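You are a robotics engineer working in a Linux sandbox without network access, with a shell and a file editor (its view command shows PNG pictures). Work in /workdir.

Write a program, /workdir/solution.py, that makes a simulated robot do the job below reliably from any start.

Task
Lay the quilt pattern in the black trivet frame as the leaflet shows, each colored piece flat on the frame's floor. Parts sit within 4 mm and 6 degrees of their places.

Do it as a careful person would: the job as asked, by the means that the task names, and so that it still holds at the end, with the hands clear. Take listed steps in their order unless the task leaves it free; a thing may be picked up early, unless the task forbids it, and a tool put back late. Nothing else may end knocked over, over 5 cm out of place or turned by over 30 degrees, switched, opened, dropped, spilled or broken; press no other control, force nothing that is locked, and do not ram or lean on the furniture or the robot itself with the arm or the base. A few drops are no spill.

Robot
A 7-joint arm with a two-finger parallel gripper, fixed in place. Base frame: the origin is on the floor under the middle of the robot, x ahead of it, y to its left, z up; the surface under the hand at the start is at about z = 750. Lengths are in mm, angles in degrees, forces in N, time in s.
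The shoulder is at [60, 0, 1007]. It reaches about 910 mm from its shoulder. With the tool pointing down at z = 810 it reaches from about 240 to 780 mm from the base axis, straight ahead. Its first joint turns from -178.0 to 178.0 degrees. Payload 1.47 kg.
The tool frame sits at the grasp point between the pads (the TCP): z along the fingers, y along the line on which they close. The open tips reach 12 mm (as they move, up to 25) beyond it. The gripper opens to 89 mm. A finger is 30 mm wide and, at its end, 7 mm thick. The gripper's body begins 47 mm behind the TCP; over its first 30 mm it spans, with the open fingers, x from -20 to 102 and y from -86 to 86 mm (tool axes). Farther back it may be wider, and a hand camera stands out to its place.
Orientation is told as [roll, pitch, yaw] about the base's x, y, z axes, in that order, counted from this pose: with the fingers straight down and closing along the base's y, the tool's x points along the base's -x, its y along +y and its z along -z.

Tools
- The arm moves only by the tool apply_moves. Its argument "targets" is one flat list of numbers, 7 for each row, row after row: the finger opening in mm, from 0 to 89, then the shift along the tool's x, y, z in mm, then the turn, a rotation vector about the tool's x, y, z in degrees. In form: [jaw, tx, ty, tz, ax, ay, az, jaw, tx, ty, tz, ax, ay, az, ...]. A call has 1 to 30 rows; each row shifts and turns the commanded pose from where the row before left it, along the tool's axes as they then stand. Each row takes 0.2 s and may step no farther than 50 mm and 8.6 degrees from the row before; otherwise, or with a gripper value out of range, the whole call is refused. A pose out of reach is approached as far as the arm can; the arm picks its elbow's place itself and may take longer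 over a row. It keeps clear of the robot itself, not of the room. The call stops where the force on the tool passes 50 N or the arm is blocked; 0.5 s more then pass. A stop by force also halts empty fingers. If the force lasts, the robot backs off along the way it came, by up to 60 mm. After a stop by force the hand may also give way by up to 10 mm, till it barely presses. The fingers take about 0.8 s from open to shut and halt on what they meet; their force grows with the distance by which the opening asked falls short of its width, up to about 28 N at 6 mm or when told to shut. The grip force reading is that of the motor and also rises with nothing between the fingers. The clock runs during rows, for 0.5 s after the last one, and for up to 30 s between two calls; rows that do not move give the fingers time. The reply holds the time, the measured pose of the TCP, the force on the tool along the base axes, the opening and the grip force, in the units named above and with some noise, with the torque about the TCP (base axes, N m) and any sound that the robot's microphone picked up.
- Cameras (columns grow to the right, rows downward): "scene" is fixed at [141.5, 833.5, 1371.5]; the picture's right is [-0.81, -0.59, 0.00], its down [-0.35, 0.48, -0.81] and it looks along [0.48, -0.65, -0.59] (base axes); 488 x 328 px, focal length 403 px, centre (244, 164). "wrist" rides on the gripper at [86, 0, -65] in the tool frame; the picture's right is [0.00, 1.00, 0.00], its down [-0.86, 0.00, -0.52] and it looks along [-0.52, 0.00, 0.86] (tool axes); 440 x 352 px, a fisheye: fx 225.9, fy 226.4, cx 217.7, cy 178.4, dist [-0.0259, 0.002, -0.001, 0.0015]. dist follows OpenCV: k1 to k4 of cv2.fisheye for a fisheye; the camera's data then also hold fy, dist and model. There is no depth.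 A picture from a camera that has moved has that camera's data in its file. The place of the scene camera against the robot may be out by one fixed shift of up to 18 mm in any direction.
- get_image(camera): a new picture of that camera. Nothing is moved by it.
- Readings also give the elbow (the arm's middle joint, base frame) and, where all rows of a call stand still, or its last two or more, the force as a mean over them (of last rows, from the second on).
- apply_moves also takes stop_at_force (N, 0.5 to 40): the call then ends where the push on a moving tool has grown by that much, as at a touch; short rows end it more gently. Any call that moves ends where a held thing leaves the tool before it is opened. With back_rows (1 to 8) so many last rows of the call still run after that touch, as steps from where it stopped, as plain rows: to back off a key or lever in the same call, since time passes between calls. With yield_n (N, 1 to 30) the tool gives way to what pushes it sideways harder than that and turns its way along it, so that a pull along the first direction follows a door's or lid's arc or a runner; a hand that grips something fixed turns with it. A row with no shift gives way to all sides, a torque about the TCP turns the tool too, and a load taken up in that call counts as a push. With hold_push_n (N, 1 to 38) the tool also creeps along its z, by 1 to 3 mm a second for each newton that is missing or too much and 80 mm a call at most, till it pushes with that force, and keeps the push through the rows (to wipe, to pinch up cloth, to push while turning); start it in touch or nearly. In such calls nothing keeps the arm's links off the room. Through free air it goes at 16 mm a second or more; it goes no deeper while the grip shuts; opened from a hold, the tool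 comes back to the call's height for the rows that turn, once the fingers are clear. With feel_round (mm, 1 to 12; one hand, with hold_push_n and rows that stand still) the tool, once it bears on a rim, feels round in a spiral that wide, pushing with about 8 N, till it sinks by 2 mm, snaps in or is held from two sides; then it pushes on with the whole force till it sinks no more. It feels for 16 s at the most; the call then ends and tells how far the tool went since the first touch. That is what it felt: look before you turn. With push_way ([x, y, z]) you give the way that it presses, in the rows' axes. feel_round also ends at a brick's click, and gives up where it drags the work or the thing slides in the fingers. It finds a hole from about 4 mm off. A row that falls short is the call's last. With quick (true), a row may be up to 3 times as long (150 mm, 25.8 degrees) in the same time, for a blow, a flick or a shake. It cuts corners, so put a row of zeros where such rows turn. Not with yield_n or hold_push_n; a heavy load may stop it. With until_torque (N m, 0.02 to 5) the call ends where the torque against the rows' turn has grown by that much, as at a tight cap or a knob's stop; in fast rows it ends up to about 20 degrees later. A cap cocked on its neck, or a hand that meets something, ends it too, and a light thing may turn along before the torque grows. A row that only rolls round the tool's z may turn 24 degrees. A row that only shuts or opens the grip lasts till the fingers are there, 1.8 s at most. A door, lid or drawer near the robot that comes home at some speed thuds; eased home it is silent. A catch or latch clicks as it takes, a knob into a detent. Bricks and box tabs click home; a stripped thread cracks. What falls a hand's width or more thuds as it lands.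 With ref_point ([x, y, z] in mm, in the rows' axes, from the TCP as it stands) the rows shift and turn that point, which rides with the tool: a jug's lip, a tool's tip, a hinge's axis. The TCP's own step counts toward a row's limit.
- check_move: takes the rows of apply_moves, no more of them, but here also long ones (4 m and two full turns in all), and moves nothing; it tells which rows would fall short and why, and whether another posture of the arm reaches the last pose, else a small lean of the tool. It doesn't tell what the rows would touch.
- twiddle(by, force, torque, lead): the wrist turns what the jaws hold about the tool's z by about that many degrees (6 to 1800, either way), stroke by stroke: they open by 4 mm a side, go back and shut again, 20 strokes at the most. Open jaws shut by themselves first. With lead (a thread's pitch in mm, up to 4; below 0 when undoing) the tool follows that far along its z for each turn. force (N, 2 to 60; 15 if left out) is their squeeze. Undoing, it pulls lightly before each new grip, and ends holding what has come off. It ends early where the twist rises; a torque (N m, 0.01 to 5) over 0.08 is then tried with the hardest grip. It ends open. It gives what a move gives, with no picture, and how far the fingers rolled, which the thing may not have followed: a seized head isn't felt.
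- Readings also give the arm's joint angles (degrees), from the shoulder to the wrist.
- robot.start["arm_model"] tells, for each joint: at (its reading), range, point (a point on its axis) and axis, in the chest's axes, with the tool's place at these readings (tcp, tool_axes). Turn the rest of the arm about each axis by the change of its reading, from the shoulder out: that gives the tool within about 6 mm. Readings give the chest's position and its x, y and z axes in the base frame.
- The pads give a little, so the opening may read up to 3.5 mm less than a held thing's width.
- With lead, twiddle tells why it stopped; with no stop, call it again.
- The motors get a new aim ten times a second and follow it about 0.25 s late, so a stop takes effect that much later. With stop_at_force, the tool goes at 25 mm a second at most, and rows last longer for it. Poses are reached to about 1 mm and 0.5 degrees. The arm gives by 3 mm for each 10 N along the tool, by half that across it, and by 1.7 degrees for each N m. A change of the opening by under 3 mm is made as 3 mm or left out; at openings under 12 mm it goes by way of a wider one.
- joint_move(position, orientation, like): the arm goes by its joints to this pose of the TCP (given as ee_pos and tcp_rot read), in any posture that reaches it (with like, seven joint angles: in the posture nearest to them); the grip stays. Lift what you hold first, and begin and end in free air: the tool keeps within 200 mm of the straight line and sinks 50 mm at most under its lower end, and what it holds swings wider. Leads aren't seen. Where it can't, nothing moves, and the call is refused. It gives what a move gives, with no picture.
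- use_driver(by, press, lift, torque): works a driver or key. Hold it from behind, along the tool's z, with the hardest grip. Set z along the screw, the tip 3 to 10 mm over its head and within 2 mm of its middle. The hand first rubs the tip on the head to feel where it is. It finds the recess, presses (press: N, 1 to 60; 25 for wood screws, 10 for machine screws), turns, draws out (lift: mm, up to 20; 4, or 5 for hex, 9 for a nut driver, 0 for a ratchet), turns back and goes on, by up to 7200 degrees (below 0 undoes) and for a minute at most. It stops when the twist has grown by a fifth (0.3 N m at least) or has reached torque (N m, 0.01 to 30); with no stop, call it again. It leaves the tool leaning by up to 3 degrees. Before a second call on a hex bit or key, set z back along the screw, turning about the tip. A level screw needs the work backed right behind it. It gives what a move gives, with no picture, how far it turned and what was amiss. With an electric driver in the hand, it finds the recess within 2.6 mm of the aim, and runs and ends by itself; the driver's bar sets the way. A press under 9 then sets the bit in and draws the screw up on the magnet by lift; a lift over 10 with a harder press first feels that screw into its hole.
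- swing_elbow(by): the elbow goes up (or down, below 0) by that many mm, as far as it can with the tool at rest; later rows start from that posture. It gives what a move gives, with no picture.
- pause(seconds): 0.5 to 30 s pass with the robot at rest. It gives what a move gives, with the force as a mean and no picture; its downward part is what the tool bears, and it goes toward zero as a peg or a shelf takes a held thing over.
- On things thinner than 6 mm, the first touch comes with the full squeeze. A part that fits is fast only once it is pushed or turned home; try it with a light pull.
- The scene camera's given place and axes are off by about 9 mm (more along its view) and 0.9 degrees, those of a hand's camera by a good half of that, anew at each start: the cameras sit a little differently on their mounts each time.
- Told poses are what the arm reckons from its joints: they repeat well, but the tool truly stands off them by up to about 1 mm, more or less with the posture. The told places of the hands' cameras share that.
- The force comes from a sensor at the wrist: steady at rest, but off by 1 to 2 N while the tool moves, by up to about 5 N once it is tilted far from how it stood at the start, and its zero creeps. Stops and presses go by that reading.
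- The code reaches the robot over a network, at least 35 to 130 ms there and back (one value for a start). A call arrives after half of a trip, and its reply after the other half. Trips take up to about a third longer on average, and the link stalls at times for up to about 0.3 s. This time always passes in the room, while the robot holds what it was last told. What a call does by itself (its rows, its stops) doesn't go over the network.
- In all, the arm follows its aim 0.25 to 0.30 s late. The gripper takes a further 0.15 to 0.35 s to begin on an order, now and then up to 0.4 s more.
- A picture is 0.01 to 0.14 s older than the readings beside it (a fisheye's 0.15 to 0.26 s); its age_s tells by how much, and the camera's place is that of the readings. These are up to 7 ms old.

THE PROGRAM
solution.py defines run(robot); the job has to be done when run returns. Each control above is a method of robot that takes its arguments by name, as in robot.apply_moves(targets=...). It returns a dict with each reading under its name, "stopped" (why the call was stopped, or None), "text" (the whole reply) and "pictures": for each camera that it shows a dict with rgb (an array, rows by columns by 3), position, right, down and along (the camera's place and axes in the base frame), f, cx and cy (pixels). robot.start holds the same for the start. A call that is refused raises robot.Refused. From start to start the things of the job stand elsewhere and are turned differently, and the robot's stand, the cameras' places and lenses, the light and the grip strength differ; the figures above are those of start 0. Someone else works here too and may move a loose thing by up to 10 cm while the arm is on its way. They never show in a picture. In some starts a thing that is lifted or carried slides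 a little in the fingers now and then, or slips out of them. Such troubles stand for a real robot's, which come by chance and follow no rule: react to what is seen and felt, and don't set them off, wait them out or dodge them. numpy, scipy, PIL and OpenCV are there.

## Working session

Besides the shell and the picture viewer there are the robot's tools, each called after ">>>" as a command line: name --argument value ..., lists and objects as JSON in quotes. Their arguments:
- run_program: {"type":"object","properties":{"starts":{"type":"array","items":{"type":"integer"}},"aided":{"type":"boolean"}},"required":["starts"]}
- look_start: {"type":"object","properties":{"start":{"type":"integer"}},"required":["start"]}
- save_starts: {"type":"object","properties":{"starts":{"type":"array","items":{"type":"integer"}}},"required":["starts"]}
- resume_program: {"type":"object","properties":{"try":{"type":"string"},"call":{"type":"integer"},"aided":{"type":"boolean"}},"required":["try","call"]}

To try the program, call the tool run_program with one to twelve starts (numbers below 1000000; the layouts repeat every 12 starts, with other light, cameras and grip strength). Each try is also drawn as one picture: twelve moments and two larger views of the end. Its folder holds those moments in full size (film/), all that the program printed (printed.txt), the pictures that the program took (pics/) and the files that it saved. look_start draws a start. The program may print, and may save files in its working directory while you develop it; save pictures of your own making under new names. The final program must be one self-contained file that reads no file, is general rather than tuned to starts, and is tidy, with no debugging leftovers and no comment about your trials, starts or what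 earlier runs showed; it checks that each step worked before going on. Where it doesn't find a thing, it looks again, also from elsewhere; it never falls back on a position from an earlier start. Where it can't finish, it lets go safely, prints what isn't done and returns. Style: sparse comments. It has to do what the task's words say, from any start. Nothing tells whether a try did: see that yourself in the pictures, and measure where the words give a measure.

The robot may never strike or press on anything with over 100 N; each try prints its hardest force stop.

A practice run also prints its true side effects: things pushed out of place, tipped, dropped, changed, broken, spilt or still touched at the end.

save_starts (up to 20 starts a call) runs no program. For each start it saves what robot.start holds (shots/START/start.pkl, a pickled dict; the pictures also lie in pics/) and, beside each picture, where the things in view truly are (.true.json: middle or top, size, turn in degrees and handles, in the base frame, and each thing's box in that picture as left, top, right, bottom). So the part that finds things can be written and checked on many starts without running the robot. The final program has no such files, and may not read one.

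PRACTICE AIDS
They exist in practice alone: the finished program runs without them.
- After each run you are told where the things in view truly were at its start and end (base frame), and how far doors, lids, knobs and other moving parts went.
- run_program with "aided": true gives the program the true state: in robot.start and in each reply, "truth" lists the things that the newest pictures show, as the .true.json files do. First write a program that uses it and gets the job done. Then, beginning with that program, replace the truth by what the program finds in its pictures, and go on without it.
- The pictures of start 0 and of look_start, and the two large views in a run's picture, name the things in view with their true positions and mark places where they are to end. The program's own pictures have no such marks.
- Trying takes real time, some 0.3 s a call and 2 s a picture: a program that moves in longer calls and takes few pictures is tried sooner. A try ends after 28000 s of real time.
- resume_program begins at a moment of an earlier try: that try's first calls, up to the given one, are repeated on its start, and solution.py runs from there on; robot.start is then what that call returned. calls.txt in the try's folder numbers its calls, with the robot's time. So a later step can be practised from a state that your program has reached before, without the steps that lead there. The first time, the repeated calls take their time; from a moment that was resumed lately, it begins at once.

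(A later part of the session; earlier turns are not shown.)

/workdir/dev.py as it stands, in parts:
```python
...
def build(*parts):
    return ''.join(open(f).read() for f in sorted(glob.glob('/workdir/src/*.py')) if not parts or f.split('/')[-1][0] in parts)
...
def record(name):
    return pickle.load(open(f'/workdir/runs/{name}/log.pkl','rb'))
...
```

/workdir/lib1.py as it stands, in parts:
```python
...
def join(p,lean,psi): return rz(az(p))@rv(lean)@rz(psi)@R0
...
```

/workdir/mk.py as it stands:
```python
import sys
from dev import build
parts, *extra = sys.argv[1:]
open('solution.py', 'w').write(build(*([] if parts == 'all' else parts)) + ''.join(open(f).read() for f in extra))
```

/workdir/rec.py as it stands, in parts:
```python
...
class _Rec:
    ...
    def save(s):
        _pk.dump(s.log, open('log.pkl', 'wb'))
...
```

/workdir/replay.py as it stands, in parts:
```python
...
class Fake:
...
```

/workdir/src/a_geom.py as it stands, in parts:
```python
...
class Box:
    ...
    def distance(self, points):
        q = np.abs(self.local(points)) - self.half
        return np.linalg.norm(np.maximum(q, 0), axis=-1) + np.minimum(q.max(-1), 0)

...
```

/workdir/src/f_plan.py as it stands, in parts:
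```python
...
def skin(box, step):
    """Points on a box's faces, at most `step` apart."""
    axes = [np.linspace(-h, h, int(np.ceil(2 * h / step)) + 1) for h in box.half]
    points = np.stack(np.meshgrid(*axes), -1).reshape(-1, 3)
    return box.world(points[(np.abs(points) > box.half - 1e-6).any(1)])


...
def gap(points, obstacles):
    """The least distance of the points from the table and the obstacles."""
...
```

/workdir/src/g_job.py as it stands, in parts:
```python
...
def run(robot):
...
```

```bash
cd /workdir && cat src/g_job.py; cat dev.py rec.py replay.py
```

```text
CARRY = TABLE + 80


class Job:
    def __init__(self, robot):
        self.arm, self.pieces = Arm(robot), pattern()
        self.frame, self.boards, self.leaflet = None, [], []
        self.piece = self.held = None

    def boxes(self, *but):
        return [p.box for p in self.pieces if p.box is not None and p not in but]

    def obstacles(self, *but):
        frame = frame_parts(self.frame) if self.frame else []
        return self.boards + self.leaflet + frame + self.boxes(*but)

    def in_frame(self, point):
        return self.frame is not None and np.abs(self.frame.local(point)[:2]).max() < INNER + 2

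    def clear(self, waypoints):
        obstacles, load = self.obstacles(), skin(self.held, 12) if self.held else None
        for a, b in zip(waypoints, waypoints[1:]):
            for p, R in between(a, b, 30):
                if reach_left(p, R) < 1 or radius(p) < 250 or room((p, R), self.arm.jaw, obstacles) < 6:
                    return False
                if self.held and gap(p + load @ R.T, obstacles) < 6:
                    return False
        return True

    def travel(self, goal, rest=2):
        """Goes from free air to free air, by way of higher and nearer poses if the straight line isn't clear."""
        def drawn_in(pose, most, z):
            p = polar(min(radius(pose[0]), most), azimuth(pose[0]), max(pose[0][2], z))
            return p, pose[1]

        start = self.arm.aim
        routes = [[goal]] + [[drawn_in(start, most, z), drawn_in(goal, most, z), goal]
                             for most, z in ((900, CARRY + 10), (620, CARRY + 10), (520, CARRY + 50))]
        route = next((r for r in routes if self.clear([start] + r)), routes[-1])
        return self.arm.go(*route, rest=rest)

    def look_from(self, pose):
        self.travel(pose)
        return self.arm.look()

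    def views(self, point, yaw, height, apart):
        """Two poses that see a point from either side of a line through it, leaning out if it is far."""
        obstacles, base = self.obstacles(), np.array([*point[:2], TABLE + height])
        spins = sorted(((yaw - azimuth(point) + k) % 360 for k in (0, 180)), key=lambda a: abs(a - 180))
        options = [(0, spin, 30) for spin in spins + [180]] + [(28, 180, back) for back in range(50, 300, 15)]
        for outward, spin, back in options:
            R = posed(base, outward, spin)[1]
            poses = [(base - unit(R[:, 0] * [1, 1, 0]) * back + R[:, 1] * side, R) for side in (-apart, apart)]
            if all(reachable(*pose) and room(pose, self.arm.jaw, obstacles) > 10 for pose in poses):
                return sorted(poses, key=lambda pose: norm(pose[0] - self.arm.aim[0]))
        return [posed(polar(330, azimuth(point) + side, base[2])) for side in (-8, 8)]

    def look_at(self, point, yaw, height=85, apart=42):
        self.arm.jaw = 30.0
        return [self.look_from(pose) for pose in self.views(point, yaw, height, apart)]

    def sweep(self, shift=0.0):
        self.arm.jaw = 89.0
        far = [(590, 28, angle) for angle in (-30, -12, 6, 24, 42)]
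        near = [(470, 0, angle) for angle in (46, 26, 6, -14, -34)]
        return [self.look_from(posed(polar(r + shift, angle + shift / 5, TABLE + 205), outward))
                for r, outward, angle in far + near]

    def tidy_posture(self):
        """The arm's own choice of posture creeps; this brings the elbow back up."""
        joints = self.arm.reading["joint angles"]
        if abs(joints[2]) > 50 or abs(joints[4]) > 70:
            pose = posed(polar(430, azimuth(self.arm.aim[0]), TABLE + 230))
            self.travel(pose)
            print('  posture', joints)
            self.arm.unfold(pose)

    def place_frame(self, frame):
        """Takes a new pose of the frame, along with what lies in it."""
        old = self.frame or frame_at(frame.c, -90)
        frame = frame_at(frame.c, old.yaw + wrap(frame.yaw - old.yaw, 90))
        for piece in self.pieces:
            if piece.box is not None and self.in_frame(piece.box.c):
                piece.box = piece.box.seen_from(old.c, old.R).carried(frame.c, frame.R)
        self.frame = frame

    def calibrate(self):
        """Finds the camera's mount from views of the empty frame; False if the frame moved meanwhile."""
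        self.arm.camera.error = np.zeros(6)
        shots = [self.look_from(posed(self.frame.c + [-20, 0, 150]))]
        self.place_frame(spot_frame(shots, self.frame.c[:2], (130, 130)))
        # Offset from the frame, then the tool's spin, pitch and roll.
        views = [((-45, 55, 95), 180, 0, 0), ((-20, 0, 80), 180, 0, 25), ((-10, 0, 85), 105, 0, 0), ((0, 30, 85), 90, 32, 0),
                 ((10, 0, 100), 35, 20, 0), ((-45, -55, 95), 180, 0, 0), ((-20, 0, 80), 180, 0, -25), ((-10, 0, 85), 255, 0, 0),
                 ((0, -30, 85), 270, 32, 0), ((0, 0, 120), 325, 0, 0)]
        for offset, spin, pitch, roll in views:
            p, R = posed(self.frame.c + offset, 0, spin)
            pose = (p, R @ turn(Y * pitch) @ turn(X * roll))
            if reachable(*pose) and room(pose, self.arm.jaw, self.obstacles()) > 15:
                shots.append(self.look_from(pose))
        frame, share = fit_frame(self.frame, shots, calibrate=True, reaches=(20, 14, 8, 5, 2.5, 2, 1.5, 1.5))
        self.place_frame(frame)
        print('calibrated', share, self.arm.camera.error.round(2), self.frame.c.round(1), round(self.frame.yaw, 1))
        return share > 0.6

    def study(self):
        """Finds the frame, the leaflet, the boards and the pieces."""
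        self.arm.unfold(posed(polar(430, 0, 1000)))
        for attempt in range(4):
            shots = self.sweep(-15 * attempt)
            self.leaflet = find_leaflet(shots)
            self.place_frame(spot_frame(shots, TABLE_MIDDLE, (280, 480), self.leaflet))
            if self.calibrate() or self.calibrate():
                self.take_stock(shots)
                return True
        return False

    def take_stock(self, shots, wanted=None):
        self.leaflet = find_leaflet(shots) or self.leaflet
        self.boards = find_boards(shots)
        self.refresh(shots, TABLE_MIDDLE, TABLE_EXTENT, wanted)

    def track_frame(self, shots):
        """Follows the frame in these pictures, also if it has been moved."""
        laid = [p for p in self.pieces if p.laid]
        others = self.boxes(*laid) + ([self.held.carried(shots[0].p, shots[0].R)] if self.held else [])
        frame, share = fit_frame(self.frame, shots, laid, others)
        if share < 0.65:
            guess = spot_frame(shots, self.frame.c[:2], (130, 130))
            guess = frame_at(guess.c, self.frame.yaw + wrap(guess.yaw - self.frame.yaw, 90))
            frame, share = max((frame, share), fit_frame(guess, shots, laid, others), key=lambda fit: fit[1])
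        print('  frame %.2f' % share, (frame.c - self.frame.c)[:2].round(1), round(frame.yaw - self.frame.yaw, 2), end='')
        if share > 0.5:
            self.place_frame(frame)
        return share > 0.5

    def refresh(self, shots, middle, extent, wanted=None):
        """Drops poses that the pictures deny, and gives loose pieces the poses that the pictures show."""
        loose = [p for p in self.pieces if not p.laid and p is not self.piece]
        for piece in loose:
            near = closest(shots, piece.box.c, 2) if piece.box else []
            if piece is wanted or near and overlap(piece.box, piece.colour, near, self.obstacles(piece))[0] < 0.4:
                piece.box = None
        for colour in dict.fromkeys(p.colour for p in loose):
            group, done = [p for p in loose if p.colour == colour], []
            known = [p.box.grown(2.5) for p in self.pieces if p.box and p.colour == colour]
            for score, box, piece, near in sightings(group, shots, middle, extent, self.leaflet + known, self.obstacles(), wanted):
                if piece not in done and all(p.box.distance(box.c) > 3 for p in done) \
                        and score > (1.55 if piece.box else 1.15):
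                    levels = (FLOOR, FLOOR + THICK) if self.in_frame(box.c) else (0, 8)
                    piece.score, piece.box = settled(score, box, colour, near, self.obstacles(piece), np.add(levels, TABLE))
                    done.append(piece)

    def locate(self, piece, around=None):
        """Looks at a piece from close by, searching further afield if it isn't there."""
        for attempt in range(5):
            if piece.box is None and around is None:
                shots = self.sweep(10 - 10 * attempt)
                self.track_frame(closest(shots, self.frame.c, 2) or shots)
                self.take_stock(shots, piece)
                if piece.box is None:
                    continue
            middle, known = (piece.box.c, True) if piece.box else (around, False)
            if known:
                shots = self.look_at(middle, piece.box.yaw + 20 * attempt)
            else:
                shots = self.look_at(middle, azimuth(middle), 170, 50)
            if self.frame.distance(middle) < 60:
                self.track_frame(shots)
            self.refresh(shots, middle[:2], (190, 190), piece)
            around = None
            if piece.box and known and norm(piece.box.c - middle) < 35:
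                return shots
        return None

    def pick(self, piece, shots, skip):
        """Takes the piece and lifts it; returns the grasp, or None if that failed."""
        arm, grasp = self.arm, plan_grasp(piece.box, self.obstacles(piece), skip)
        if grasp is None:
            print('no grasp', piece)
            return None
        arm.jaw = grasp.jaw
        self.travel(backed(grasp.pose, 36))
        shot, others = arm.look(), self.obstacles(piece)
        filled, stray = overlap(piece.box, piece.colour, [shot], others)
        print('pick', piece, 'score %.2f' % piece.score, piece.box.c.round(1), round(piece.box.yaw), round(piece.box.tilt), 'true', grasp.true, 'lean', attitude(*grasp.pose)[0].round(), round(attitude(*grasp.pose)[1]), 'fill %.2f %.2f' % (filled, stray))
        if filled < 0.7 or stray > 0.3:
            return None
        if not (arm.go(backed(grasp.pose, 14), step=12) and arm.go(grasp.pose, step=3.5, stop_at_force=5)
                and arm.correct(grasp.pose, stop_at_force=5)):
            print('  blocked', arm.reading['stopped'])
            arm.go(backed(arm.aim, 40), step=15)
            return None
        width, pose = arm.grip(0), arm.pose
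        held = squeezed(piece.box, pose)
        print('  width', width, 'err', (pose[0] - grasp.pose[0]).round(1), arm.reading['contact_force'], 'held', held.c.round(1))
        if not -4.5 < width - grasp.width < 2:
            arm.grip(max(grasp.jaw, width + 6))
            arm.go(backed(arm.aim, 40), step=15)
            return None
        self.piece, self.held, piece.box = piece, held, None
        low = held.carried(*pose)
        lift = CARRY - 40 - min(low.c[2] - low.rise, pose[0][2] - 35)
        arm.go(raised(arm.aim, 8), step=4)
        up = raised(arm.aim, max(lift - 8, 10))
        arm.go(up if reachable(*up, spare=1) else backed(arm.aim, 45), step=15)
        return grasp if self.still_held() else None

    def still_held(self):
        if self.arm.width > 6:
            return True
        print('  lost', self.arm.reading['stopped'])
        self.piece = self.held = None
        return False

    def see_held(self, shot):
        """Measures how the piece lies between the pads."""
        box = self.held.carried(shot.p, shot.R)
        sigma = np.r_[np.abs(self.held.R.T) @ [4, 0.5, 1.0], np.abs(self.held.R.T) @ [0.5, 1.5, 0.5]]
        box, edges = fit_box(box, self.piece.colour, [shot], [], sigma, reaches=(5, 2.5, 2, 1.5))
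        print('  held %.2f' % edges, box.seen_from(shot.p, shot.R).offset_from(self.held).round(2))
        self.held = box.seen_from(shot.p, shot.R)
        return edges

    def let_go(self, jaw, away):
        piece, arm = self.piece, self.arm
        piece.box = upright(self.held.carried(*arm.pose))
        self.piece = self.held = None
        arm.grip(jaw, rest=2)
        arm.go(backed(arm.aim, 12), step=6)
        arm.go(raised(backed(arm.aim, away), 25), step=20)

    def set_down(self, roll_over):
        """Puts the piece on a bare part of the table, to be taken again."""
        arm, jaw = self.arm, 2 * np.abs(self.held.R[1]) @ self.held.half + (4 if roll_over else 8)
        pose = plan_set_down(self.held, arm.aim[0], self.obstacles(), jaw, roll_over)
        pose = pose or plan_set_down(self.held, arm.aim[0], [], jaw, False)
        self.travel(raised(pose, 40), rest=0)
        if self.still_held():
            arm.go(raised(pose, 10), step=12)
            arm.go(raised(pose, -5), step=2, stop_at_force=3)
            print('  set down', (arm.pose[0] - pose[0]).round(1), arm.reading['contact_force'], arm.reading['joint angles'])
            arm.shift(Z * 1.2)
            self.let_go(jaw, 25)

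    def goal(self, piece):
        """The piece's place, turned so that the camera is on the side away from the robot."""
        home = piece.home(self.frame)
        turns = (0, 90, 180, 270) if piece.half[0] == piece.half[1] else (0, 180)
        boxes = [Box(home.c, home.R @ rz(a), home.half) for a in turns]
        return min(boxes, key=lambda box: abs(attitude(*holding(box, self.held))[1] - 180))

    def lay(self, piece):
        """One end goes in first and is slid home; then the piece is levelled and slid against its neighbour."""
        arm = self.arm
        if self.held.R[2, 2] > 0:
            self.held = Box(self.held.c, self.held.R * [1, -1, -1], self.held.half)
        if self.held.R[0, 0] < 0:
            self.held = half_turn(self.held)
        for height in (55, 24):
            for _ in range(3):
                before = self.goal(piece)
                self.travel(raised(holding(before, self.held), height))
                if not self.still_held():
                    return
                shot = arm.look()
                seen = self.track_frame([shot])
                if seen and norm(self.goal(piece).c - before.c) < 12:
                    break
            self.see_held(shot)
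        goal = self.goal(piece)
        start = self.frame
        outward = goal.local(self.frame.c) * -1
        end = np.sign((self.origin - self.frame.c) @ goal.R[:, 0] + 1e-3)
        side = np.sign(outward[1]) if abs(outward[1]) > 1 else 1.0
        square = piece.half[0] == piece.half[1]
        length, width, _ = piece.half

        def barrier(x, y):
            wall = np.abs(self.frame.local(goal.world(np.array([x, y, 0])))[:2]).max() > INNER - 2
            return RIM - FLOOR if wall else THICK

        low, high, beside = barrier(end * length, 0), barrier(-end * length, 0), barrier(0, side * width)
        pitch = np.degrees(np.arctan((high + 3 - (low - 3)) / (2 * length)))
        pitch = max(pitch, 1.0)
        pivot = np.array([end * length, side * width * square, 3 - THICK / 2])
        tilt = np.array([-side * pitch * square, end * pitch, 0])

        def pose(along, across, z, share):
            R = goal.R @ turn(tilt * share)
            corner = goal.world(pivot + [end * along, side * across, z])
            return holding(Box(corner - R @ pivot, R, goal.half), self.held)

        depth = tip_length(2 * width) - (self.held.c[2] - THICK / 2)
        final = max(beside + 1.3 + depth - THICK, 0.8)
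        entry = max(low - 3, final) - 2.0 * square
        guard = dict(step=2.5, stop_at_force=12)
        above = pose(-2.5, -2.5, max(low, beside) + 3 + 3 * square, 1)
        arm.go(above, step=6)
        arm.correct(above, within=0.7)
        zero = np.array(arm.reading["contact_force"])
        inside = pose(-2.5, -2.5, entry, 1)
        ok = arm.go(inside, step=2.5, stop_at_force=4) and arm.correct(inside, stop_at_force=4)
        bias = arm.aim[0] - inside[0], arm.aim[1] @ inside[1].T

        def move(*state):
            p, R = pose(*state)
            done = arm.go((p + bias[0], bias[1] @ R), **guard)
            push = goal.R.T @ (zero - arm.reading["contact_force"]) * [end, side, -1]
            at = goal.local(self.held.carried(*arm.pose).world(pivot)) - pivot
            print('     ', np.round(state, 1), done, (at * [end, side, 1]).round(1), push.round(1))
            return push if done else None

        def slide(k, state, force):
            for offset in np.arange(1.2, 6, 0.8):
                state[k] = offset
                push = move(*state)
                if push is None or push[k] > force:
                    break
            return offset - (0 if push is None else push[k] / 5)

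        if ok:
            along = slide(0, [0, -2.5, entry, 1], 2.0)
            across = slide(1, [along, 0, entry, 1], 2.5) if square else -2.5
            move(along, across, min(entry, max(high - 4, final)), 0)
            move(along - 0.5, across - 0.3, final, 0)
            if not square:
                slide(1, [along - 0.5, 0, final, 0], 4.0)
        self.let_go(2 * width + 5, 20)
        self.last = (start, goal, end, side)

    def inspect(self, piece):
        home = piece.home(self.frame)
        shots = self.look_at(home.c, home.yaw, 80, 32)
        piece.box = home.grown(1)
        self.track_frame(shots)
        home = piece.home(self.frame)
        others = self.obstacles(piece)
        score, box = judge(home, piece.colour, shots, others)
        start, goal, end, side = self.last
        moved = goal.R.T @ (home.c - piece.home(start).c) * [end, side, 1]
        off = box.offset_from(home)
        print('  laid %.2f' % score, off.round(1), 'frame moved', moved[:2].round(2), round(self.frame.yaw - start.yaw, 2), 't', self.arm.reading['clock'])
        piece.box = box
        piece.laid = score > 1.2 and np.abs(off[:2]).max() < 3 and abs(off[2]) < 2 and box.rise < THICK / 2 + 2
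        if piece.laid:
            piece.box = Box([*box.c[:2], home.c[2]], rz(box.yaw), box.half)

    def do(self, piece):
        around, misses = None, 0
        for _ in range(6):
            self.tidy_posture()
            shots = self.locate(piece, around)
            if shots is None:
                return False
            around = piece.box.c
            grasp = self.pick(piece, shots, misses // 2)
            if grasp is None:
                misses += 1
            elif grasp.true:
                self.lay(piece)
                around = self.arm.pose[0]
                if piece.box is not None:
                    self.inspect(piece)
                if piece.laid:
                    return True
            else:
                self.set_down(grasp.aligned)
                around = self.arm.pose[0]
        return False


def run(robot):
    job = Job(robot)
    if not job.study():
        print("Not done: the frame was not found.")
        return
    job.origin = job.frame.c
    print([str(p) for p in job.pieces if p.box is None])
    for piece in job.pieces:
        if not job.do(piece):
            print("Not done:", piece)
            break
import pickle,glob,numpy as np,cv2
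np.set_printoptions(precision=2,suppress=True,linewidth=200)
def build(*parts):
    return ''.join(open(f).read() for f in sorted(glob.glob('/workdir/src/*.py')) if not parts or f.split('/')[-1][0] in parts)
def load(s,run='006'):
    L=pickle.load(open(f'/workdir/runs/{run}_start{s}/log.pkl','rb'))
    out=[];last=None;truth=None
    for t,r in L:
        if t=='truth': truth=r; continue
        if 'ee_pos' in r: last=r
        elif 'pictures' in r and 'wrist' in r['pictures']: out.append((t,r['pictures']['wrist'],last,r.get('truth')))
    return out,truth
def record(name):
    return pickle.load(open(f'/workdir/runs/{name}/log.pkl','rb'))
def things(r):
    t=r.get('truth') or []
    return t['things'] if isinstance(t,dict) else t
def pictures(L):
    out=[];last=L[0][2]
    for i,(n,kw,r) in enumerate(L):
        if 'ee_pos' in r: last=r
        if n=='get_image' and 'wrist' in r['pictures']: out.append((i,r['pictures']['wrist'],last,things(r)))
    return out
def overlay(shot,boxes,centre,size=60,zoom=5,marks=(),gamma=.8):
    u=np.clip(shot.project(np.array(centre,float)).round().astype(int)-size,0,shot.camera.size-2*size)
    im=(np.clip(shot.rgb[u[1]:u[1]+2*size,u[0]:u[0]+2*size,::-1]/255,0,1)**gamma*255).astype(np.uint8)
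    im=cv2.resize(im,None,fx=zoom,fy=zoom,interpolation=cv2.INTER_CUBIC)
    px=lambda uv:np.round(((uv-u+.5)*zoom-.5)*16).astype(np.int32)
    for b in boxes:
        C=b.corners();e=b.local(shot.eye)
        for i in range(8):
            for k,bit in enumerate((4,2,1)):
                if not i&bit:
                    sg=[1 if i&q else -1 for q in (4,2,1)]
                    if any(sg[a]*e[a]>b.half[a] for a in range(3) if a!=k):
                        cv2.polylines(im,[px(shot.project(np.linspace(C[i],C[i|bit],12)))],False,(255,255,255),1,cv2.LINE_AA,4)
    for m in marks:
        for uv,w in zip(m.uv,m.weight): cv2.circle(im,tuple(px(uv)),32,(0,255,0) if w>.5 else (0,0,255),-1,cv2.LINE_AA,4)
    return im
def sheet(ims,cols,path='v/a.png'):
    ims=list(ims)+[ims[0]*0]*(-len(ims)%cols)
    cv2.imwrite(path,np.vstack([np.hstack(ims[k:k+cols]) for k in range(0,len(ims),cols)]))


import pickle as _pk, zlib as _z
class _Rec:
    def __init__(s, robot):
        s.r, s.start, s.Refused, s.log = robot, robot.start, robot.Refused, [('start', {}, dict(robot.start))]
    def __getattr__(s, name):
        def call(**kw):
            out = getattr(s.r, name)(**kw)
            s.log.append((name, kw, dict(out)))
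            return out
        return call
    def save(s):
        _pk.dump(s.log, open('log.pkl', 'wb'))
_run = run
def run(robot):
    r = _Rec(robot)
    try:
        _run(r)
    finally:
        r.save()
from dev import *
import sys
class Done(Exception): pass
class Fake:
    class Refused(Exception): pass
    def __init__(s,L): s.L=L;s.k=0;s.start=L[0][2];s.last=s.start
    def __getattr__(s,name):
        def call(**kw):
            if s.k+1>=len(s.L): raise Done
            if name=='get_image':
                while s.L[s.k+1][0]!='get_image':
                    s.k+=1
                    if s.k+1>=len(s.L): raise Done
                s.k+=1;return s.L[s.k][2]
            if s.L[s.k+1][0]!='get_image': s.k+=1;s.last=s.L[s.k][2]
            return s.last
        return call
if __name__=='__main__':
    exec(build())
    try: run(Fake(record(sys.argv[1])))
    except Done: print('end of log')
```

View /workdir/start0/pics/000_scene.png

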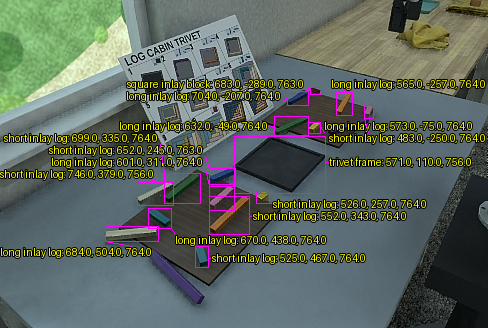

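```bash
cd /workdir && ls runs | tail -20 && cat t12.py && nproc && free -g
```

```text
003_start0
004_start0
006_start0
006_start1
006_start10
006_start11
006_start2
006_start3
006_start4
006_start5
006_start6
006_start7
006_start8
006_start9
007_start1
007_start2
007_start8
008_start1
009_start1
010_start1
from dev import *
exec(build())
import time
L=record('010_start1');PP=pictures(L);cam=Camera(L[0][2]);cam.error=np.array([-2.02,2.19,-3.62,0.27,0.2,0.42])
P=pattern();F=frame_at((481,102),-60)
j=[n for n,p in enumerate(PP) if p[0]>179][0]
for ks in [(j,j+1),range(j+2,j+12)]:
    sh=[Shot(cam,*PP[k][1:3]) for k in ks];t=time.time()
    for r in sightings([P[3]],sh,(520,150),(190,190),[P[2].home(F).grown(2.5)],[p.home(F) for p in P[:3]]+frame_parts(F),P[3]): print(r[0],r[1].c,r[1].yaw,r[1].tilt,r[1].R[2])
    print(time.time()-t)
2
               total        used        free      shared  buff/cache   available
Mem:               3           0           3           0           0           3
Swap:              0           0           0
```

```bash
cd /workdir && python3 - <<'E'
s=open('src/g_job.py').read()
s=s.replace("""                if piece not in done and all(p.box.distance(box.c) > 3 for p in done) \\
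                        and score > (1.55 if piece.box else 1.15):""","""                taken = [p.box for p in self.pieces if p is not piece and p.box and (p.laid or p in done)]
                if piece not in done and gap(skin(box, 4) + Z * 1e-3, taken) > -4 and score > (1.55 if piece.box else 1.15):""")
open('src/g_job.py','w').write(s)
s=open('rec.py').read()
s=s.replace("_run = run\n","""_run = run
_lines, _print = [], print
def print(*a, end='\\n'):
    _lines.append(' '.join(map(str, a)) + end)
    if str(a[0]).startswith('Not done'): _print(*a)
""").replace("        r.save()\n","        r.save()\n        open('debug.txt', 'w').write(''.join(_lines))\n")
open('rec.py','w').write(s)
E
python3 mk.py all rec.py && python3 -c "import solution"
```

```text
(no output)
```

>>> run_program --starts '[0]'

```text
start 0: the program ran to its end; ended at 689 s after 517 calls; force stops 0; side effects: none; picture: runs/011_start0/film.png
truly, at the start (base frame, mm): trivet frame middle [571.0, 110.0, 756.0], turned -90.0 degrees; square inlay block middle [683.0, -289.0, 763.0], turned 66.0 degrees; short inlay log middle [526.0, 257.0, 764.0], turned 84.0 degrees; long inlay log middle [573.0, -75.0, 764.0], turned -90.0 degrees; short inlay log middle [525.0, 467.0, 764.0], turned 143.0 degrees; long inlay log middle [670.0, 438.0, 764.0], turned -5.0 degrees; short inlay log middle [483.0, -250.0, 764.0], turned 103.0 degrees; long inlay log middle [601.0, 311.0, 764.0], turned -90.0 degrees; short inlay log middle [652.0, 245.0, 763.0], turned 82.0 degrees; long inlay log middle [704.0, -207.0, 764.0], turned 81.0 degrees; short inlay log middle [746.0, 379.0, 756.0], turned -103.0 degrees; long inlay log middle [684.0, 504.0, 764.0], turned -137.0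 degrees; short inlay log middle [699.0, 335.0, 764.0], turned -90.0 degrees; long inlay log middle [632.0, -49.0, 764.0], turned 74.0 degrees; short inlay log middle [552.0, 343.0, 764.0], turned -90.0 degrees; long inlay log middle [565.0, -257.0, 764.0], turned -79.0 degrees
truly, at the end (base frame, mm): trivet frame middle [571.0, 110.0, 756.0], turned -90.0 degrees; square inlay block middle [683.0, -290.0, 763.0], turned 66.0 degrees; short inlay log middle [526.0, 257.0, 764.0], turned 84.0 degrees; long inlay log middle [573.0, -75.0, 764.0], turned -90.0 degrees; short inlay log middle [525.0, 467.0, 764.0], turned 143.0 degrees; long inlay log middle [670.0, 438.0, 764.0], turned -5.0 degrees; short inlay log middle [483.0, -250.0, 764.0], turned 103.0 degrees; long inlay log middle [601.0, 311.0, 764.0], turned -90.0 degrees; short inlay log middle [652.0, 244.0, 763.0], turned 82.0 degrees; long inlay log middle [704.0, -207.0, 764.0], turned 81.0 degrees; short inlay log middle [746.0, 379.0, 756.0], turned -103.0 degrees; long inlay log middle [525.0, 102.0, 762.0], turned -90.0 degrees; short inlay log middle [563.0, 162.0, 762.0], turned -180.0 degrees; long inlay log middle [623.0, 110.0, 762.0], turned 91.0 degrees; short inlay log middle [572.0, 41.0, 762.0], turned -180.0 degrees; long inlay log middle [503.0, 102.0, 762.0], turned 90.0 degrees
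Not done: cream 104 mm piece
```

```bash
cd /workdir && cut -c1-200 runs/011_start0/debug.txt
```

```text
calibrated 0.8896103896103896 [-3.11 -5.06  9.48 -0.55  0.02  0.23] [570.5 109.3 750. ] -90.0
[]
no grasp purple 152 mm piece
pick purple 152 mm piece score 1.79 [540.1 525.2 759. ] 170 36 true False lean [-23.   2.   0.] 151 fill 1.00 0.00
  width 0.0 err [-0.1  0.5  2. ] [0.6, 0.3, 2.3] held [44.2  0.  55.1]
pick purple 152 mm piece score 1.77 [544.6 528.4 756.3] 7 0 true True lean [-0. -0.  0.] 138 fill 1.00 0.00
  width 15.6 err [ 0.4  0.4 -0.2] [-0.3, -0.7, 0.3] held [17.6  0.  27.9]
  frame 0.99 [-0. -0.] 0.0  held 0.92 [ 0.03  0.09  0.22 -0.02  0.01  0.05]
  frame 0.99 [ 0.1 -0.3] -0.03  held 0.89 [-0.04 -0.1   0.1   0.03 -0.05  0.1 ]
      [ 1.2 -2.5  3.   1. ] True [ 0.6 -2.6  3.2] [ 2.  -0.8 -0.4]
      [ 2.  -2.5  3.   1. ] True [ 0.6 -2.5  3.2] [ 3.2 -0.2  0.4]
      [ 1.4 -2.5  2.   0. ] True [ 0.6 -2.7  2.4] [3.4 0.1 1. ]
      [ 0.9 -2.8  0.8  0. ] True [ 0.6 -2.8  1.6] [ 3.1 -0.4  0.8]
      [0.9 1.2 0.8 0. ] True [ 0.4 -0.6  0.4] [ 2.8  1.  -0. ]
      [0.9 2.  0.8 0. ] True [ 0.4 -0.1  0.4] [3.9 2.2 1.2]
      [0.9 2.8 0.8 0. ] True [ 0.4 -0.   0.4] [3.1 4.2 2.3]
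  frame 0.97 [-0.3  0.2] 0.11  laid 1.65 [ 0.3  0.5 -0.8  4.9 -0.  -0. ] frame moved [ 0.31 -0.3 ] 0.11 t 149.8
pick purple 136 mm piece score 1.80 [ 494.1 -137.3  764.3] 65 0 true True lean [ 0. -0.  0.] 263 fill 1.00 0.00
  width 15.6 err [0.5 0.1 0.1] [-0.3, -0.9, 0.3] held [-0.5 -0.  27.1]
  frame 0.88 [0.3 0.5] -0.08  held 0.81 [ 0.05 -0.04  0.37  0.02 -0.17  0.05]
  frame 0.79 [ 0.2 -0.3] 0.07  held 0.84 [ 0.04  0.02  0.13 -0.02 -0.07 -0.02]
      [ 1.2 -2.5  3.   1. ] True [ 0.6 -2.2  3.4] [ 2.  -0.1  0.7]
      [ 0.8 -2.5  3.   0. ] True [ 0.4 -2.   3.4] [ 2.8 -0.2  1.5]
      [ 0.3 -2.8  0.8  0. ] True [ 0.1 -2.5  0.9] [ 0.5 -0.1  0.7]
      [0.3 1.2 0.8 0. ] True [-0.4  0.   1.5] [-0.4  2.3  0.6]
      [0.3 2.  0.8 0. ] True [-0.4 -0.   1.5] [0.5 3.2 1.2]
      [0.3 2.8 0.8 0. ] True [-0.4  0.   1.5] [-0.7  5.1  2. ]
  frame 0.87 [-0.5  0.1] 0.04  laid 1.70 [ 1.5 -0.2 -0.3 -2.8  0.4 -0.2] frame moved [0.54 0.14] 0.04 t 187.6
pick orange 136 mm piece score 1.88 [ 564.2 -257.1  764.4] 101 0 true True lean [ 0.  0. -0.] 128 fill 1.00 0.01
  width 15.6 err [ 0.1 -0.  -0.7] [-0.4, -0.7, 0.1] held [-0.2 -0.  26.4]
  frame 0.94 [-0.4 -0.2] -0.11  held 0.91 [ 0.35  0.02  0.56  0.01 -0.04  0.07]
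  frame 0.91 [0.4 0.2] 0.05  held 0.91 [ 0.12  0.02  0.13  0.   -0.03 -0.01]
      [ 1.2 -2.5  3.   1. ] True [ 0.2 -2.4  2.8] [ 1.8 -0.8  0.2]
      [ 2.  -2.5  3.   1. ] True [ 0.1 -2.5  2.9] [ 3.3 -0.3  0.2]
      [ 1.3 -2.5  3.   0. ] True [ 0.5 -2.6  3.5] [ 2.3 -0.2 -0.2]
      [ 0.8 -2.8  0.8  0. ] True [ 0.5 -3.   1.6] [ 1.1 -0.2  0.6]
      [0.8 1.2 0.8 0. ] True [ 0.4 -0.3  0.5] [ 1.5  2.4 -0.2]
      [0.8 2.  0.8 0. ] True [ 0.3 -0.3  0.6] [ 1.8  5.2 -1.3]
  frame 0.79 [-0.2 -0.5] 0.14  laid 1.62 [ 0.6  0.1 -0.2  1.2 -0.5 -0.1] frame moved [0.64 0.16] 0.14 t 227.7
pick orange 120 mm piece score 1.85 [551.6 341.9 764.4] 90 0 true True lean [-0. -0.  0.] 235 fill 1.00 0.03
  width 15.6 err [ 0.4  0.5 -0.8] [-0.7, -0.5, 0.2] held [-0.4 -0.  26.4]
  frame 0.92 [-0.   0.2] -0.06  held 0.89 [ 0.5   0.    0.35 -0.01 -0.02  0.  ]
  frame 0.94 [-0.2 -0.3] 0.1  held 0.90 [ 0.22  0.03  0.31 -0.01 -0.25 -0.05]
      [ 1.2 -2.5  9.7  1. ] True [ 1.2 -2.4  9.3] [ 0.9 -0.4  0.2]
      [ 2.  -2.5  9.7  1. ] True [ 1.5 -2.4  9.2] [3.4 0.1 1.3]
      [ 1.3 -2.5  8.7  0. ] True [ 1.4 -2.5  8.2] [0.9 0.2 0.2]
      [ 0.8 -2.8  0.8  0. ] True [ 1.  -3.1  0.9] [-0.2 -0.3  0.8]
      [0.8 1.2 0.8 0. ] True [ 1.3 -1.   0.9] [0.1 2.9 2.2]
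      [0.8 2.  0.8 0. ] True [ 1.2 -0.8  0.9] [-1.   4.   0.5]
      [0.8 2.8 0.8 0. ] True [ 1.2 -0.7  0.9] [-0.1  5.   0.8]
  frame 0.92 [0.1 0.2] -0.15  laid 1.49 [ 0.1  0.6  0.7 26.2  0.3  0. ] frame moved [-0.05 -0.17] -0.15 t 266.0
  frame 0.88 [-0.2  0.3] 0.16pick orange 120 mm piece score 1.77 [570.4  41.2 762.3] -180 0 true True lean [-0. -0.  0.] 176 fill 0.99 0.00
  width 15.6 err [-0.7 -0.2 -0.1] [-0.7, -0.8, 0.1] held [ 0.8 -0.  26.9]
  frame 0.94 [ 0.3 -0.2] -0.21  held 0.90 [ 0.6   0.    0.36 -0.03 -0.01 -0.01]
  frame 0.89 [-0.4 -0.2] 0.21  held 0.89 [ 0.22  0.01  0.22 -0.03 -0.18 -0.02]
      [ 1.2 -2.5  9.7  1. ] True [ 0.7 -1.7  9.2] [ 0.1  0.1 -0. ]
      [ 2.  -2.5  9.7  1. ] True [ 1.7 -2.8 10.6] [0.4 0.2 0.1]
      [ 2.8 -2.5  9.7  1. ] True [ 1.9 -2.1 10.5] [ 3.3 -0.2  1.5]
      [ 2.1 -2.5  8.7  0. ] True [ 1.6 -2.2  8.9] [1.2 0.  0.2]
      [ 1.6 -2.8  0.8  0. ] True [ 1.5 -2.2  1.1] [0.4 0.2 0.4]
      [1.6 1.2 0.8 0. ] True [1.4 0.  1.1] [0.8 2.7 0.8]
      [1.6 2.  0.8 0. ] True [1.4 0.  1. ] [0.9 3.4 0.5]
      [1.6 2.8 0.8 0. ] True [ 1.4 -0.   1.2] [-0.9  4.2 -0.4]
  frame 0.91 [0.2 0. ] -0.1  laid 1.78 [ 0.4  0.3  0.1 -1.7 -0.1 -0.1] frame moved [ 0.05 -0.01] -0.1 t 301.3
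  frame 0.89 [0.3 0.5] 0.09pick green 120 mm piece score 1.39 [699.4 326.4 765.8] 91 3 true False lean [40. -3.  0.] 261 fill 0.70 0.00
pick green 120 mm piece score 1.20 [700.6 343.6 768.6] 90 30 true False lean [  3. -30.   0.] 226 fill 0.73 0.00
  width 0.0 err [0.2 0.2 0.1] [-0.5, 0.0, -0.1] held [-55.6  -0.   11.4]
pick green 120 mm piece score 1.37 [699.5 325.7 766. ] 91 2 true False lean [-16.  -5.   0.] 261 fill 0.78 0.00
  width 0.0 err [ 0.3 -0.  -0.1] [-0.2, -0.8, -0.3] held [56.7 -0.  15.4]
no grasp green 120 mm piece
  frame 0.86 [-0.1  0.1] 0.05pick green 120 mm piece score 1.69 [631.6 -49.4 764.4] 74 0 true True lean [ 0. -0.  0.] 259 fill 1.00 0.00
  width 15.6 err [ 0.5 -0.4 -0.1] [-0.3, -0.7, 0.5] held [ 0.2 -0.  28. ]
  frame 0.90 [ 0.2 -0.7] 0.2  held 0.82 [-0.22  0.    0.08 -0.05 -0.05 -0.1 ]
  frame 0.90 [0.  0.1] 0.11  held 0.81 [ 0.01  0.   -0.1  -0.01  0.01  0.01]
      [ 1.2 -2.5  9.7  1. ] True [ 0.5 -1.9  9.2] [ 0.7 -0.2  0.3]
      [ 2.  -2.5  9.7  1. ] True [ 0.7 -1.8  8.7] [2.9 0.1 1.4]
      [ 1.4 -2.5  8.7  0. ] True [ 0.9 -2.2  8.9] [ 2.8 -0.6  1.3]
      [ 0.9 -2.8  4.8  0. ] True [ 0.4 -2.5  5.1] [ 2.8 -0.3  1.6]
      [0.9 1.2 4.8 0. ] True [ 0.6 -0.4  3.4] [2.8 1.4 1.4]
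      [0.9 2.  4.8 0. ] True [ 0.6 -0.2  3.5] [2.2 3.3 1.2]
      [0.9 2.8 4.8 0. ] True [0.2 0.4 3.6] [3.2 6.7 3.8]
  frame 0.86 [ 0.2 -0.2] -0.29  laid 1.68 [ 1.8 -0.1 -0.7  3.9 -0.5  0.3] frame moved [-0.5   0.16] -0.29 t 496.1
pick green 104 mm piece score 1.78 [697.8 335.6 764.3] 84 0 true True lean [ 0.  0. -0.] 237 fill 1.00 0.00
  width 15.6 err [ 0.8 -0.  -0.1] [-0.4, -0.7, 0.4] held [18.  -0.  26.9]
  frame 0.86 [0.2 0.4] -0.01  held 0.78 [ 0.55 -0.07  0.27 -0.   -0.05  0.08]
  frame 0.86 [-0.3 -0.2] -0.1  held 0.73 [ 0.    0.05  0.18 -0.08 -0.18 -0.12]
      [ 1.2 -2.5  9.7  1. ] True [ 1.3 -1.7  9.9] [1.3 0.3 0.2]
      [ 2.  -2.5  9.7  1. ] True [ 1.6 -2.  10.3] [ 2.  -0.9  0.6]
      [ 1.6 -2.5  8.7  0. ] True [ 0.7 -2.4  8.9] [2.6 0.9 1.3]
      [ 1.1 -2.8  6.5  0. ] True [ 0.7 -2.3  6.3] [ 2.2 -0.6  1.2]
      [1.1 1.2 6.5 0. ] True [0.8 0.5 6.6] [1.2 2.5 1.3]
      [1.1 2.  6.5 0. ] True [0.8 0.5 6.6] [1.3 3.7 1.4]
      [1.1 2.8 6.5 0. ] True [0.9 0.5 6.6] [1.3 3.8 1.3]
      [1.1 3.6 6.5 0. ] True [0.8 0.6 6.7] [1.9 4.6 1.5]
  frame 0.84 [-0.1  0.1] 0.06  laid 1.65 [ 0.5 -0.6 -0.3 -7.3  0.6 -0.2] frame moved [0.14 0.05] 0.06 t 535.3
pick cream 104 mm piece score 1.68 [684.4 502.9 764.4] 43 0 true False lean [  2. -28.   0.] 184 fill 1.00 0.04
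  width 15.6 err [-0.3  0.5  0.3] [-0.4, -0.4, 0.0] held [-10.9   0.   23.2]
  set down [-0.4  3.8  0.2] [-0.1, -0.9, 0.4] [76.5, 24.6, -17.0, 124.8, -47.9, 19.0, 94.2]
pick cream 104 mm piece score 1.78 [353.6 456.6 756.4] 12 0 true True lean [-0.  0.  0.] 135 fill 1.00 0.00
  width 15.6 err [-0.3 -0.3  0.4] [-0.6, -1.1, 0.4] held [ 0.5 -0.  27.5]
  frame 0.88 [-0.8  1.2] 0.52  held 0.88 [ 0.35 -0.09  0.7  -0.04 -0.    0.07]
  frame 0.83 [ 0.8 -1. ] -0.49  held 0.92 [ 0.19  0.08  0.17 -0.05  0.11 -0.08]
      [ 1.2 -2.5  9.7  1. ] True [ 1.4 -2.6 10.4] [ 0.6 -0.2  0.3]
      [ 2.  -2.5  9.7  1. ] True [ 1.5 -2.6 10.5] [1.7 0.8 0.4]
      [ 2.8 -2.5  9.7  1. ] True [ 1.8 -2.5 10.6] [ 3.  -0.1  1.1]
      [ 2.2 -2.5  8.7  0. ] True [ 1.4 -2.8  9.2] [ 2.5 -0.1  1.3]
      [ 1.7 -2.8  6.2  0. ] True [ 1.6 -2.5  7.2] [ 2.2 -0.1  0.9]
      [1.7 1.2 6.2 0. ] True [1.8 0.2 6.3] [2.5 1.5 0.2]
      [1.7 2.  6.2 0. ] True [2.  0.5 7.1] [ 1.8  2.5 -0. ]
      [1.7 2.8 6.2 0. ] True [1.9 0.6 8. ] [2.5 3.5 0.4]
      [1.7 3.6 6.2 0. ] True [1.8 0.8 8.6] [1.7 4.4 0.8]
  frame 0.77 [-0.4  0. ] -0.07  laid 1.41 [ 0.9  6.3  0.1  4.8 -0.1 -0.2] frame moved [0.08 0.38] -0.07 t 612.5
  frame 0.81 [ 0.  -0.3] -0.01no grasp cream 104 mm piece
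  frame 0.80 [0.4 0.2] -0.09  frame 0.84 [-0.3  0.6] 0.2pick cream 104 mm piece score 1.31 [744.4 368.7 766. ] 76 90 true False lean [ 21. -19.   0.] 228 fill 0.84 0.01
  width 0.0 err [-0.   0.3  0.4] [-0.6, 0.0, 0.2] held [-12.9   0.   26.3]
no grasp cream 104 mm piece
no grasp cream 104 mm piece
Not done: cream 104 mm piece
```

View /workdir/runs/011_start0/film.png

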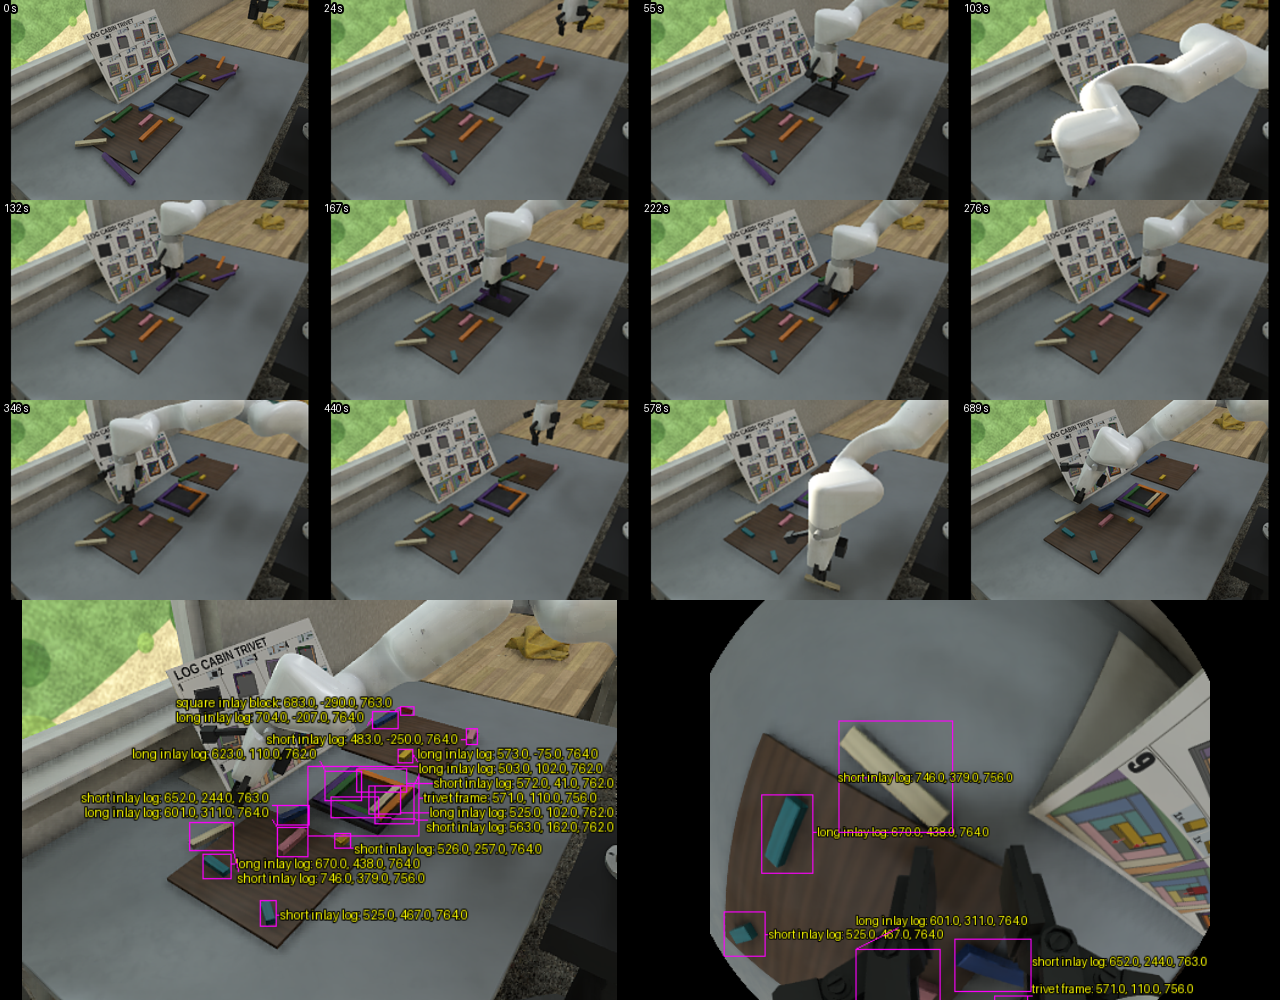

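```bash
cd /workdir && cat > t13.py <<'E'
from dev import *
import replay,time
exec(build())
old=sightings
def sightings(pieces,*a):
    out=old(pieces,*a)
    if pieces[0].colour in ('green',): 
        print('\nS',len(a[0]),np.round(a[1]),[(str(r[2]),round(r[0],2),r[1].c.round().tolist(),round(r[1].yaw),round(r[1].tilt)) for r in out], [(str(p),p.box and p.box.c.round().tolist()) for p in pieces])
    return out
_p=print
def print(*a,**k):
    if str(a[0]).startswith(('\nS','pick','no')): _p(*a,**k)
t=time.time()
try: run(replay.Fake(record('011_start0')))
except replay.Done: pass
_p(time.time()-t)
E
python3 t13.py 2>&1 | cut -c1-420
```

```text
S 10 [600  90] [('green 104 mm piece', np.float64(1.73), [699.0, 333.0, 765.0], 90, 4), ('green 120 mm piece', np.float64(1.72), [631.0, -49.0, 763.0], 74, 3), ('green 104 mm piece', np.float64(1.59), [633.0, -41.0, 763.0], 74, 2), ('green 120 mm piece', np.float64(1.5), [698.0, 343.0, 766.0], 91, 3)] [('green 120 mm piece', None), ('green 104 mm piece', None)]

S 2 [539. 525.] [] [('green 120 mm piece', [631.0, -49.0, 764.0]), ('green 104 mm piece', [699.0, 334.0, 764.0])]
no grasp purple 152 mm piece

S 2 [540. 526.] [] [('green 120 mm piece', [631.0, -49.0, 764.0]), ('green 104 mm piece', [699.0, 334.0, 764.0])]
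pick purple 152 mm piece score 1.79 [540.1 525.2 759. ] 170 36 true False lean [-23.   2.   0.] 151 fill 1.00 0.00

S 2 [540. 525.] [] [('green 120 mm piece', [631.0, -49.0, 764.0]), ('green 104 mm piece', [699.0, 334.0, 764.0])]
pick purple 152 mm piece score 1.77 [544.6 528.4 756.3] 7 0 true True lean [-0. -0.  0.] 138 fill 1.00 0.00

S 2 [ 494. -137.] [] [('green 120 mm piece', [631.0, -49.0, 764.0]), ('green 104 mm piece', [699.0, 334.0, 764.0])]
pick purple 136 mm piece score 1.80 [ 494.1 -137.3  764.3] 65 0 true True lean [ 0. -0.  0.] 263 fill 1.00 0.00

S 2 [ 564. -257.] [] [('green 120 mm piece', [631.0, -49.0, 764.0]), ('green 104 mm piece', [699.0, 334.0, 764.0])]
pick orange 136 mm piece score 1.88 [ 564.2 -257.1  764.4] 101 0 true True lean [ 0.  0. -0.] 128 fill 1.00 0.01

S 2 [552. 342.] [] [('green 120 mm piece', [631.0, -49.0, 764.0]), ('green 104 mm piece', [699.0, 334.0, 764.0])]
pick orange 120 mm piece score 1.85 [551.6 341.9 764.4] 90 0 true True lean [-0. -0.  0.] 235 fill 1.00 0.03

S 2 [570.  41.] [('green 104 mm piece', np.float64(1.84), [633.0, -41.0, 766.0], 74, 3)] [('green 120 mm piece', [631.0, -49.0, 764.0]), ('green 104 mm piece', [699.0, 334.0, 764.0])]
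pick orange 120 mm piece score 1.77 [570.4  41.2 762.3] -180 0 true True lean [-0. -0.  0.] 176 fill 0.99 0.00

S 2 [631. -49.] [] [('green 120 mm piece', None), ('green 104 mm piece', [633.0, -41.0, 766.0])]

S 10 [600  90] [('green 104 mm piece', np.float64(1.74), [698.0, 334.0, 765.0], 90, 5), ('green 120 mm piece', np.float64(1.5), [698.0, 343.0, 766.0], 90, 5)] [('green 120 mm piece', None), ('green 104 mm piece', [633.0, -41.0, 766.0])]

S 2 [698. 343.] [('green 120 mm piece', np.float64(1.39), [699.0, 326.0, 766.0], 91, 3), ('green 104 mm piece', np.float64(1.34), [699.0, 335.0, 765.0], 90, 54), ('green 120 mm piece', np.float64(1.25), [699.0, 342.0, 766.0], 90, 3), ('green 120 mm piece', np.float64(1.23), [699.0, 342.0, 766.0], 90, 3)] [('green 120 mm piece', None), ('green 104 mm piece', [698.0, 334.0, 764.0])]
pick green 120 mm piece score 1.39 [699.4 326.4 765.8] 91 3 true False lean [40. -3.  0.] 261 fill 0.70 0.00

S 2 [699. 326.] [('green 104 mm piece', np.float64(1.36), [698.0, 335.0, 763.0], 91, 48), ('green 120 mm piece', np.float64(1.2), [701.0, 344.0, 769.0], 90, 30), ('green 120 mm piece', np.float64(1.18), [701.0, 326.0, 770.0], 92, 45)] [('green 120 mm piece', None), ('green 104 mm piece', [698.0, 334.0, 764.0])]
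pick green 120 mm piece score 1.20 [700.6 343.6 768.6] 90 30 true False lean [  3. -30.   0.] 226 fill 0.73 0.00

S 2 [701. 344.] [('green 104 mm piece', np.float64(1.39), [698.0, 333.0, 765.0], 89, 53), ('green 120 mm piece', np.float64(1.37), [700.0, 326.0, 766.0], 91, 2), ('green 120 mm piece', np.float64(1.32), [699.0, 343.0, 766.0], 90, 2), ('green 120 mm piece', np.float64(1.3), [699.0, 342.0, 766.0], 90, 2)] [('green 120 mm piece', None), ('green 104 mm piece', [698.0, 334.0, 764.0])]
pick green 120 mm piece score 1.37 [699.5 325.7 766. ] 91 2 true False lean [-16.  -5.   0.] 261 fill 0.78 0.00

S 2 [700. 326.] [('green 104 mm piece', np.float64(1.83), [698.0, 336.0, 764.0], 84, 2), ('green 120 mm piece', np.float64(1.27), [697.0, 328.0, 765.0], 84, 3), ('green 120 mm piece', np.float64(1.23), [699.0, 345.0, 764.0], 84, 77), ('green 120 mm piece', np.float64(1.22), [699.0, 345.0, 764.0], 84, 78)] [('green 120 mm piece', None), ('green 104 mm piece', [698.0, 334.0, 764.0])]
no grasp green 120 mm piece

S 2 [697. 328.] [('green 120 mm piece', np.float64(1.04), [702.0, 344.0, 771.0], 79, 24), ('green 120 mm piece', np.float64(1.04), [704.0, 326.0, 776.0], 89, 11), ('green 120 mm piece', np.float64(1.02), [702.0, 344.0, 771.0], 78, 26), ('green 104 mm piece', np.float64(0.96), [705.0, 337.0, 773.0], 77, 38)] [('green 120 mm piece', None), ('green 104 mm piece', [698.0, 336.0, 764.0])]

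S 10 [600  90] [('green 120 mm piece', np.float64(1.71), [632.0, -49.0, 764.0], 74, 2), ('green 104 mm piece', np.float64(1.59), [634.0, -42.0, 764.0], 74, 3), ('green 104 mm piece', np.float64(1.48), [696.0, 333.0, 767.0], 84, 60), ('green 120 mm piece', np.float64(1.31), [698.0, 345.0, 766.0], 83, 76), ('green 120 mm piece', np.float64(1.27), [695.0, 328.0, 768.0], 82, 5), ('green 120 mm piece', np.float64(1.17), [

S 2 [631. -49.] [('green 120 mm piece', np.float64(1.69), [632.0, -49.0, 765.0], 74, 5), ('green 104 mm piece', np.float64(1.51), [634.0, -43.0, 765.0], 74, 4)] [('green 120 mm piece', None), ('green 104 mm piece', [698.0, 336.0, 764.0])]
pick green 120 mm piece score 1.69 [631.6 -49.4 764.4] 74 0 true True lean [ 0. -0.  0.] 259 fill 1.00 0.00

S 2 [698. 336.] [('green 104 mm piece', np.float64(1.78), [698.0, 336.0, 764.0], 84, 1)] [('green 104 mm piece', None)]
pick green 104 mm piece score 1.78 [697.8 335.6 764.3] 84 0 true True lean [ 0.  0. -0.] 237 fill 1.00 0.00
pick cream 104 mm piece score 1.68 [684.4 502.9 764.4] 43 0 true False lean [  2. -28.   0.] 184 fill 1.00 0.04
pick cream 104 mm piece score 1.78 [353.6 456.6 756.4] 12 0 true True lean [-0.  0.  0.] 135 fill 1.00 0.00
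no grasp cream 104 mm piece
pick cream 104 mm piece score 1.31 [744.4 368.7 766. ] 76 90 true False lean [ 21. -19.   0.] 228 fill 0.84 0.01
no grasp cream 104 mm piece
no grasp cream 104 mm piece
117.88514852523804
```

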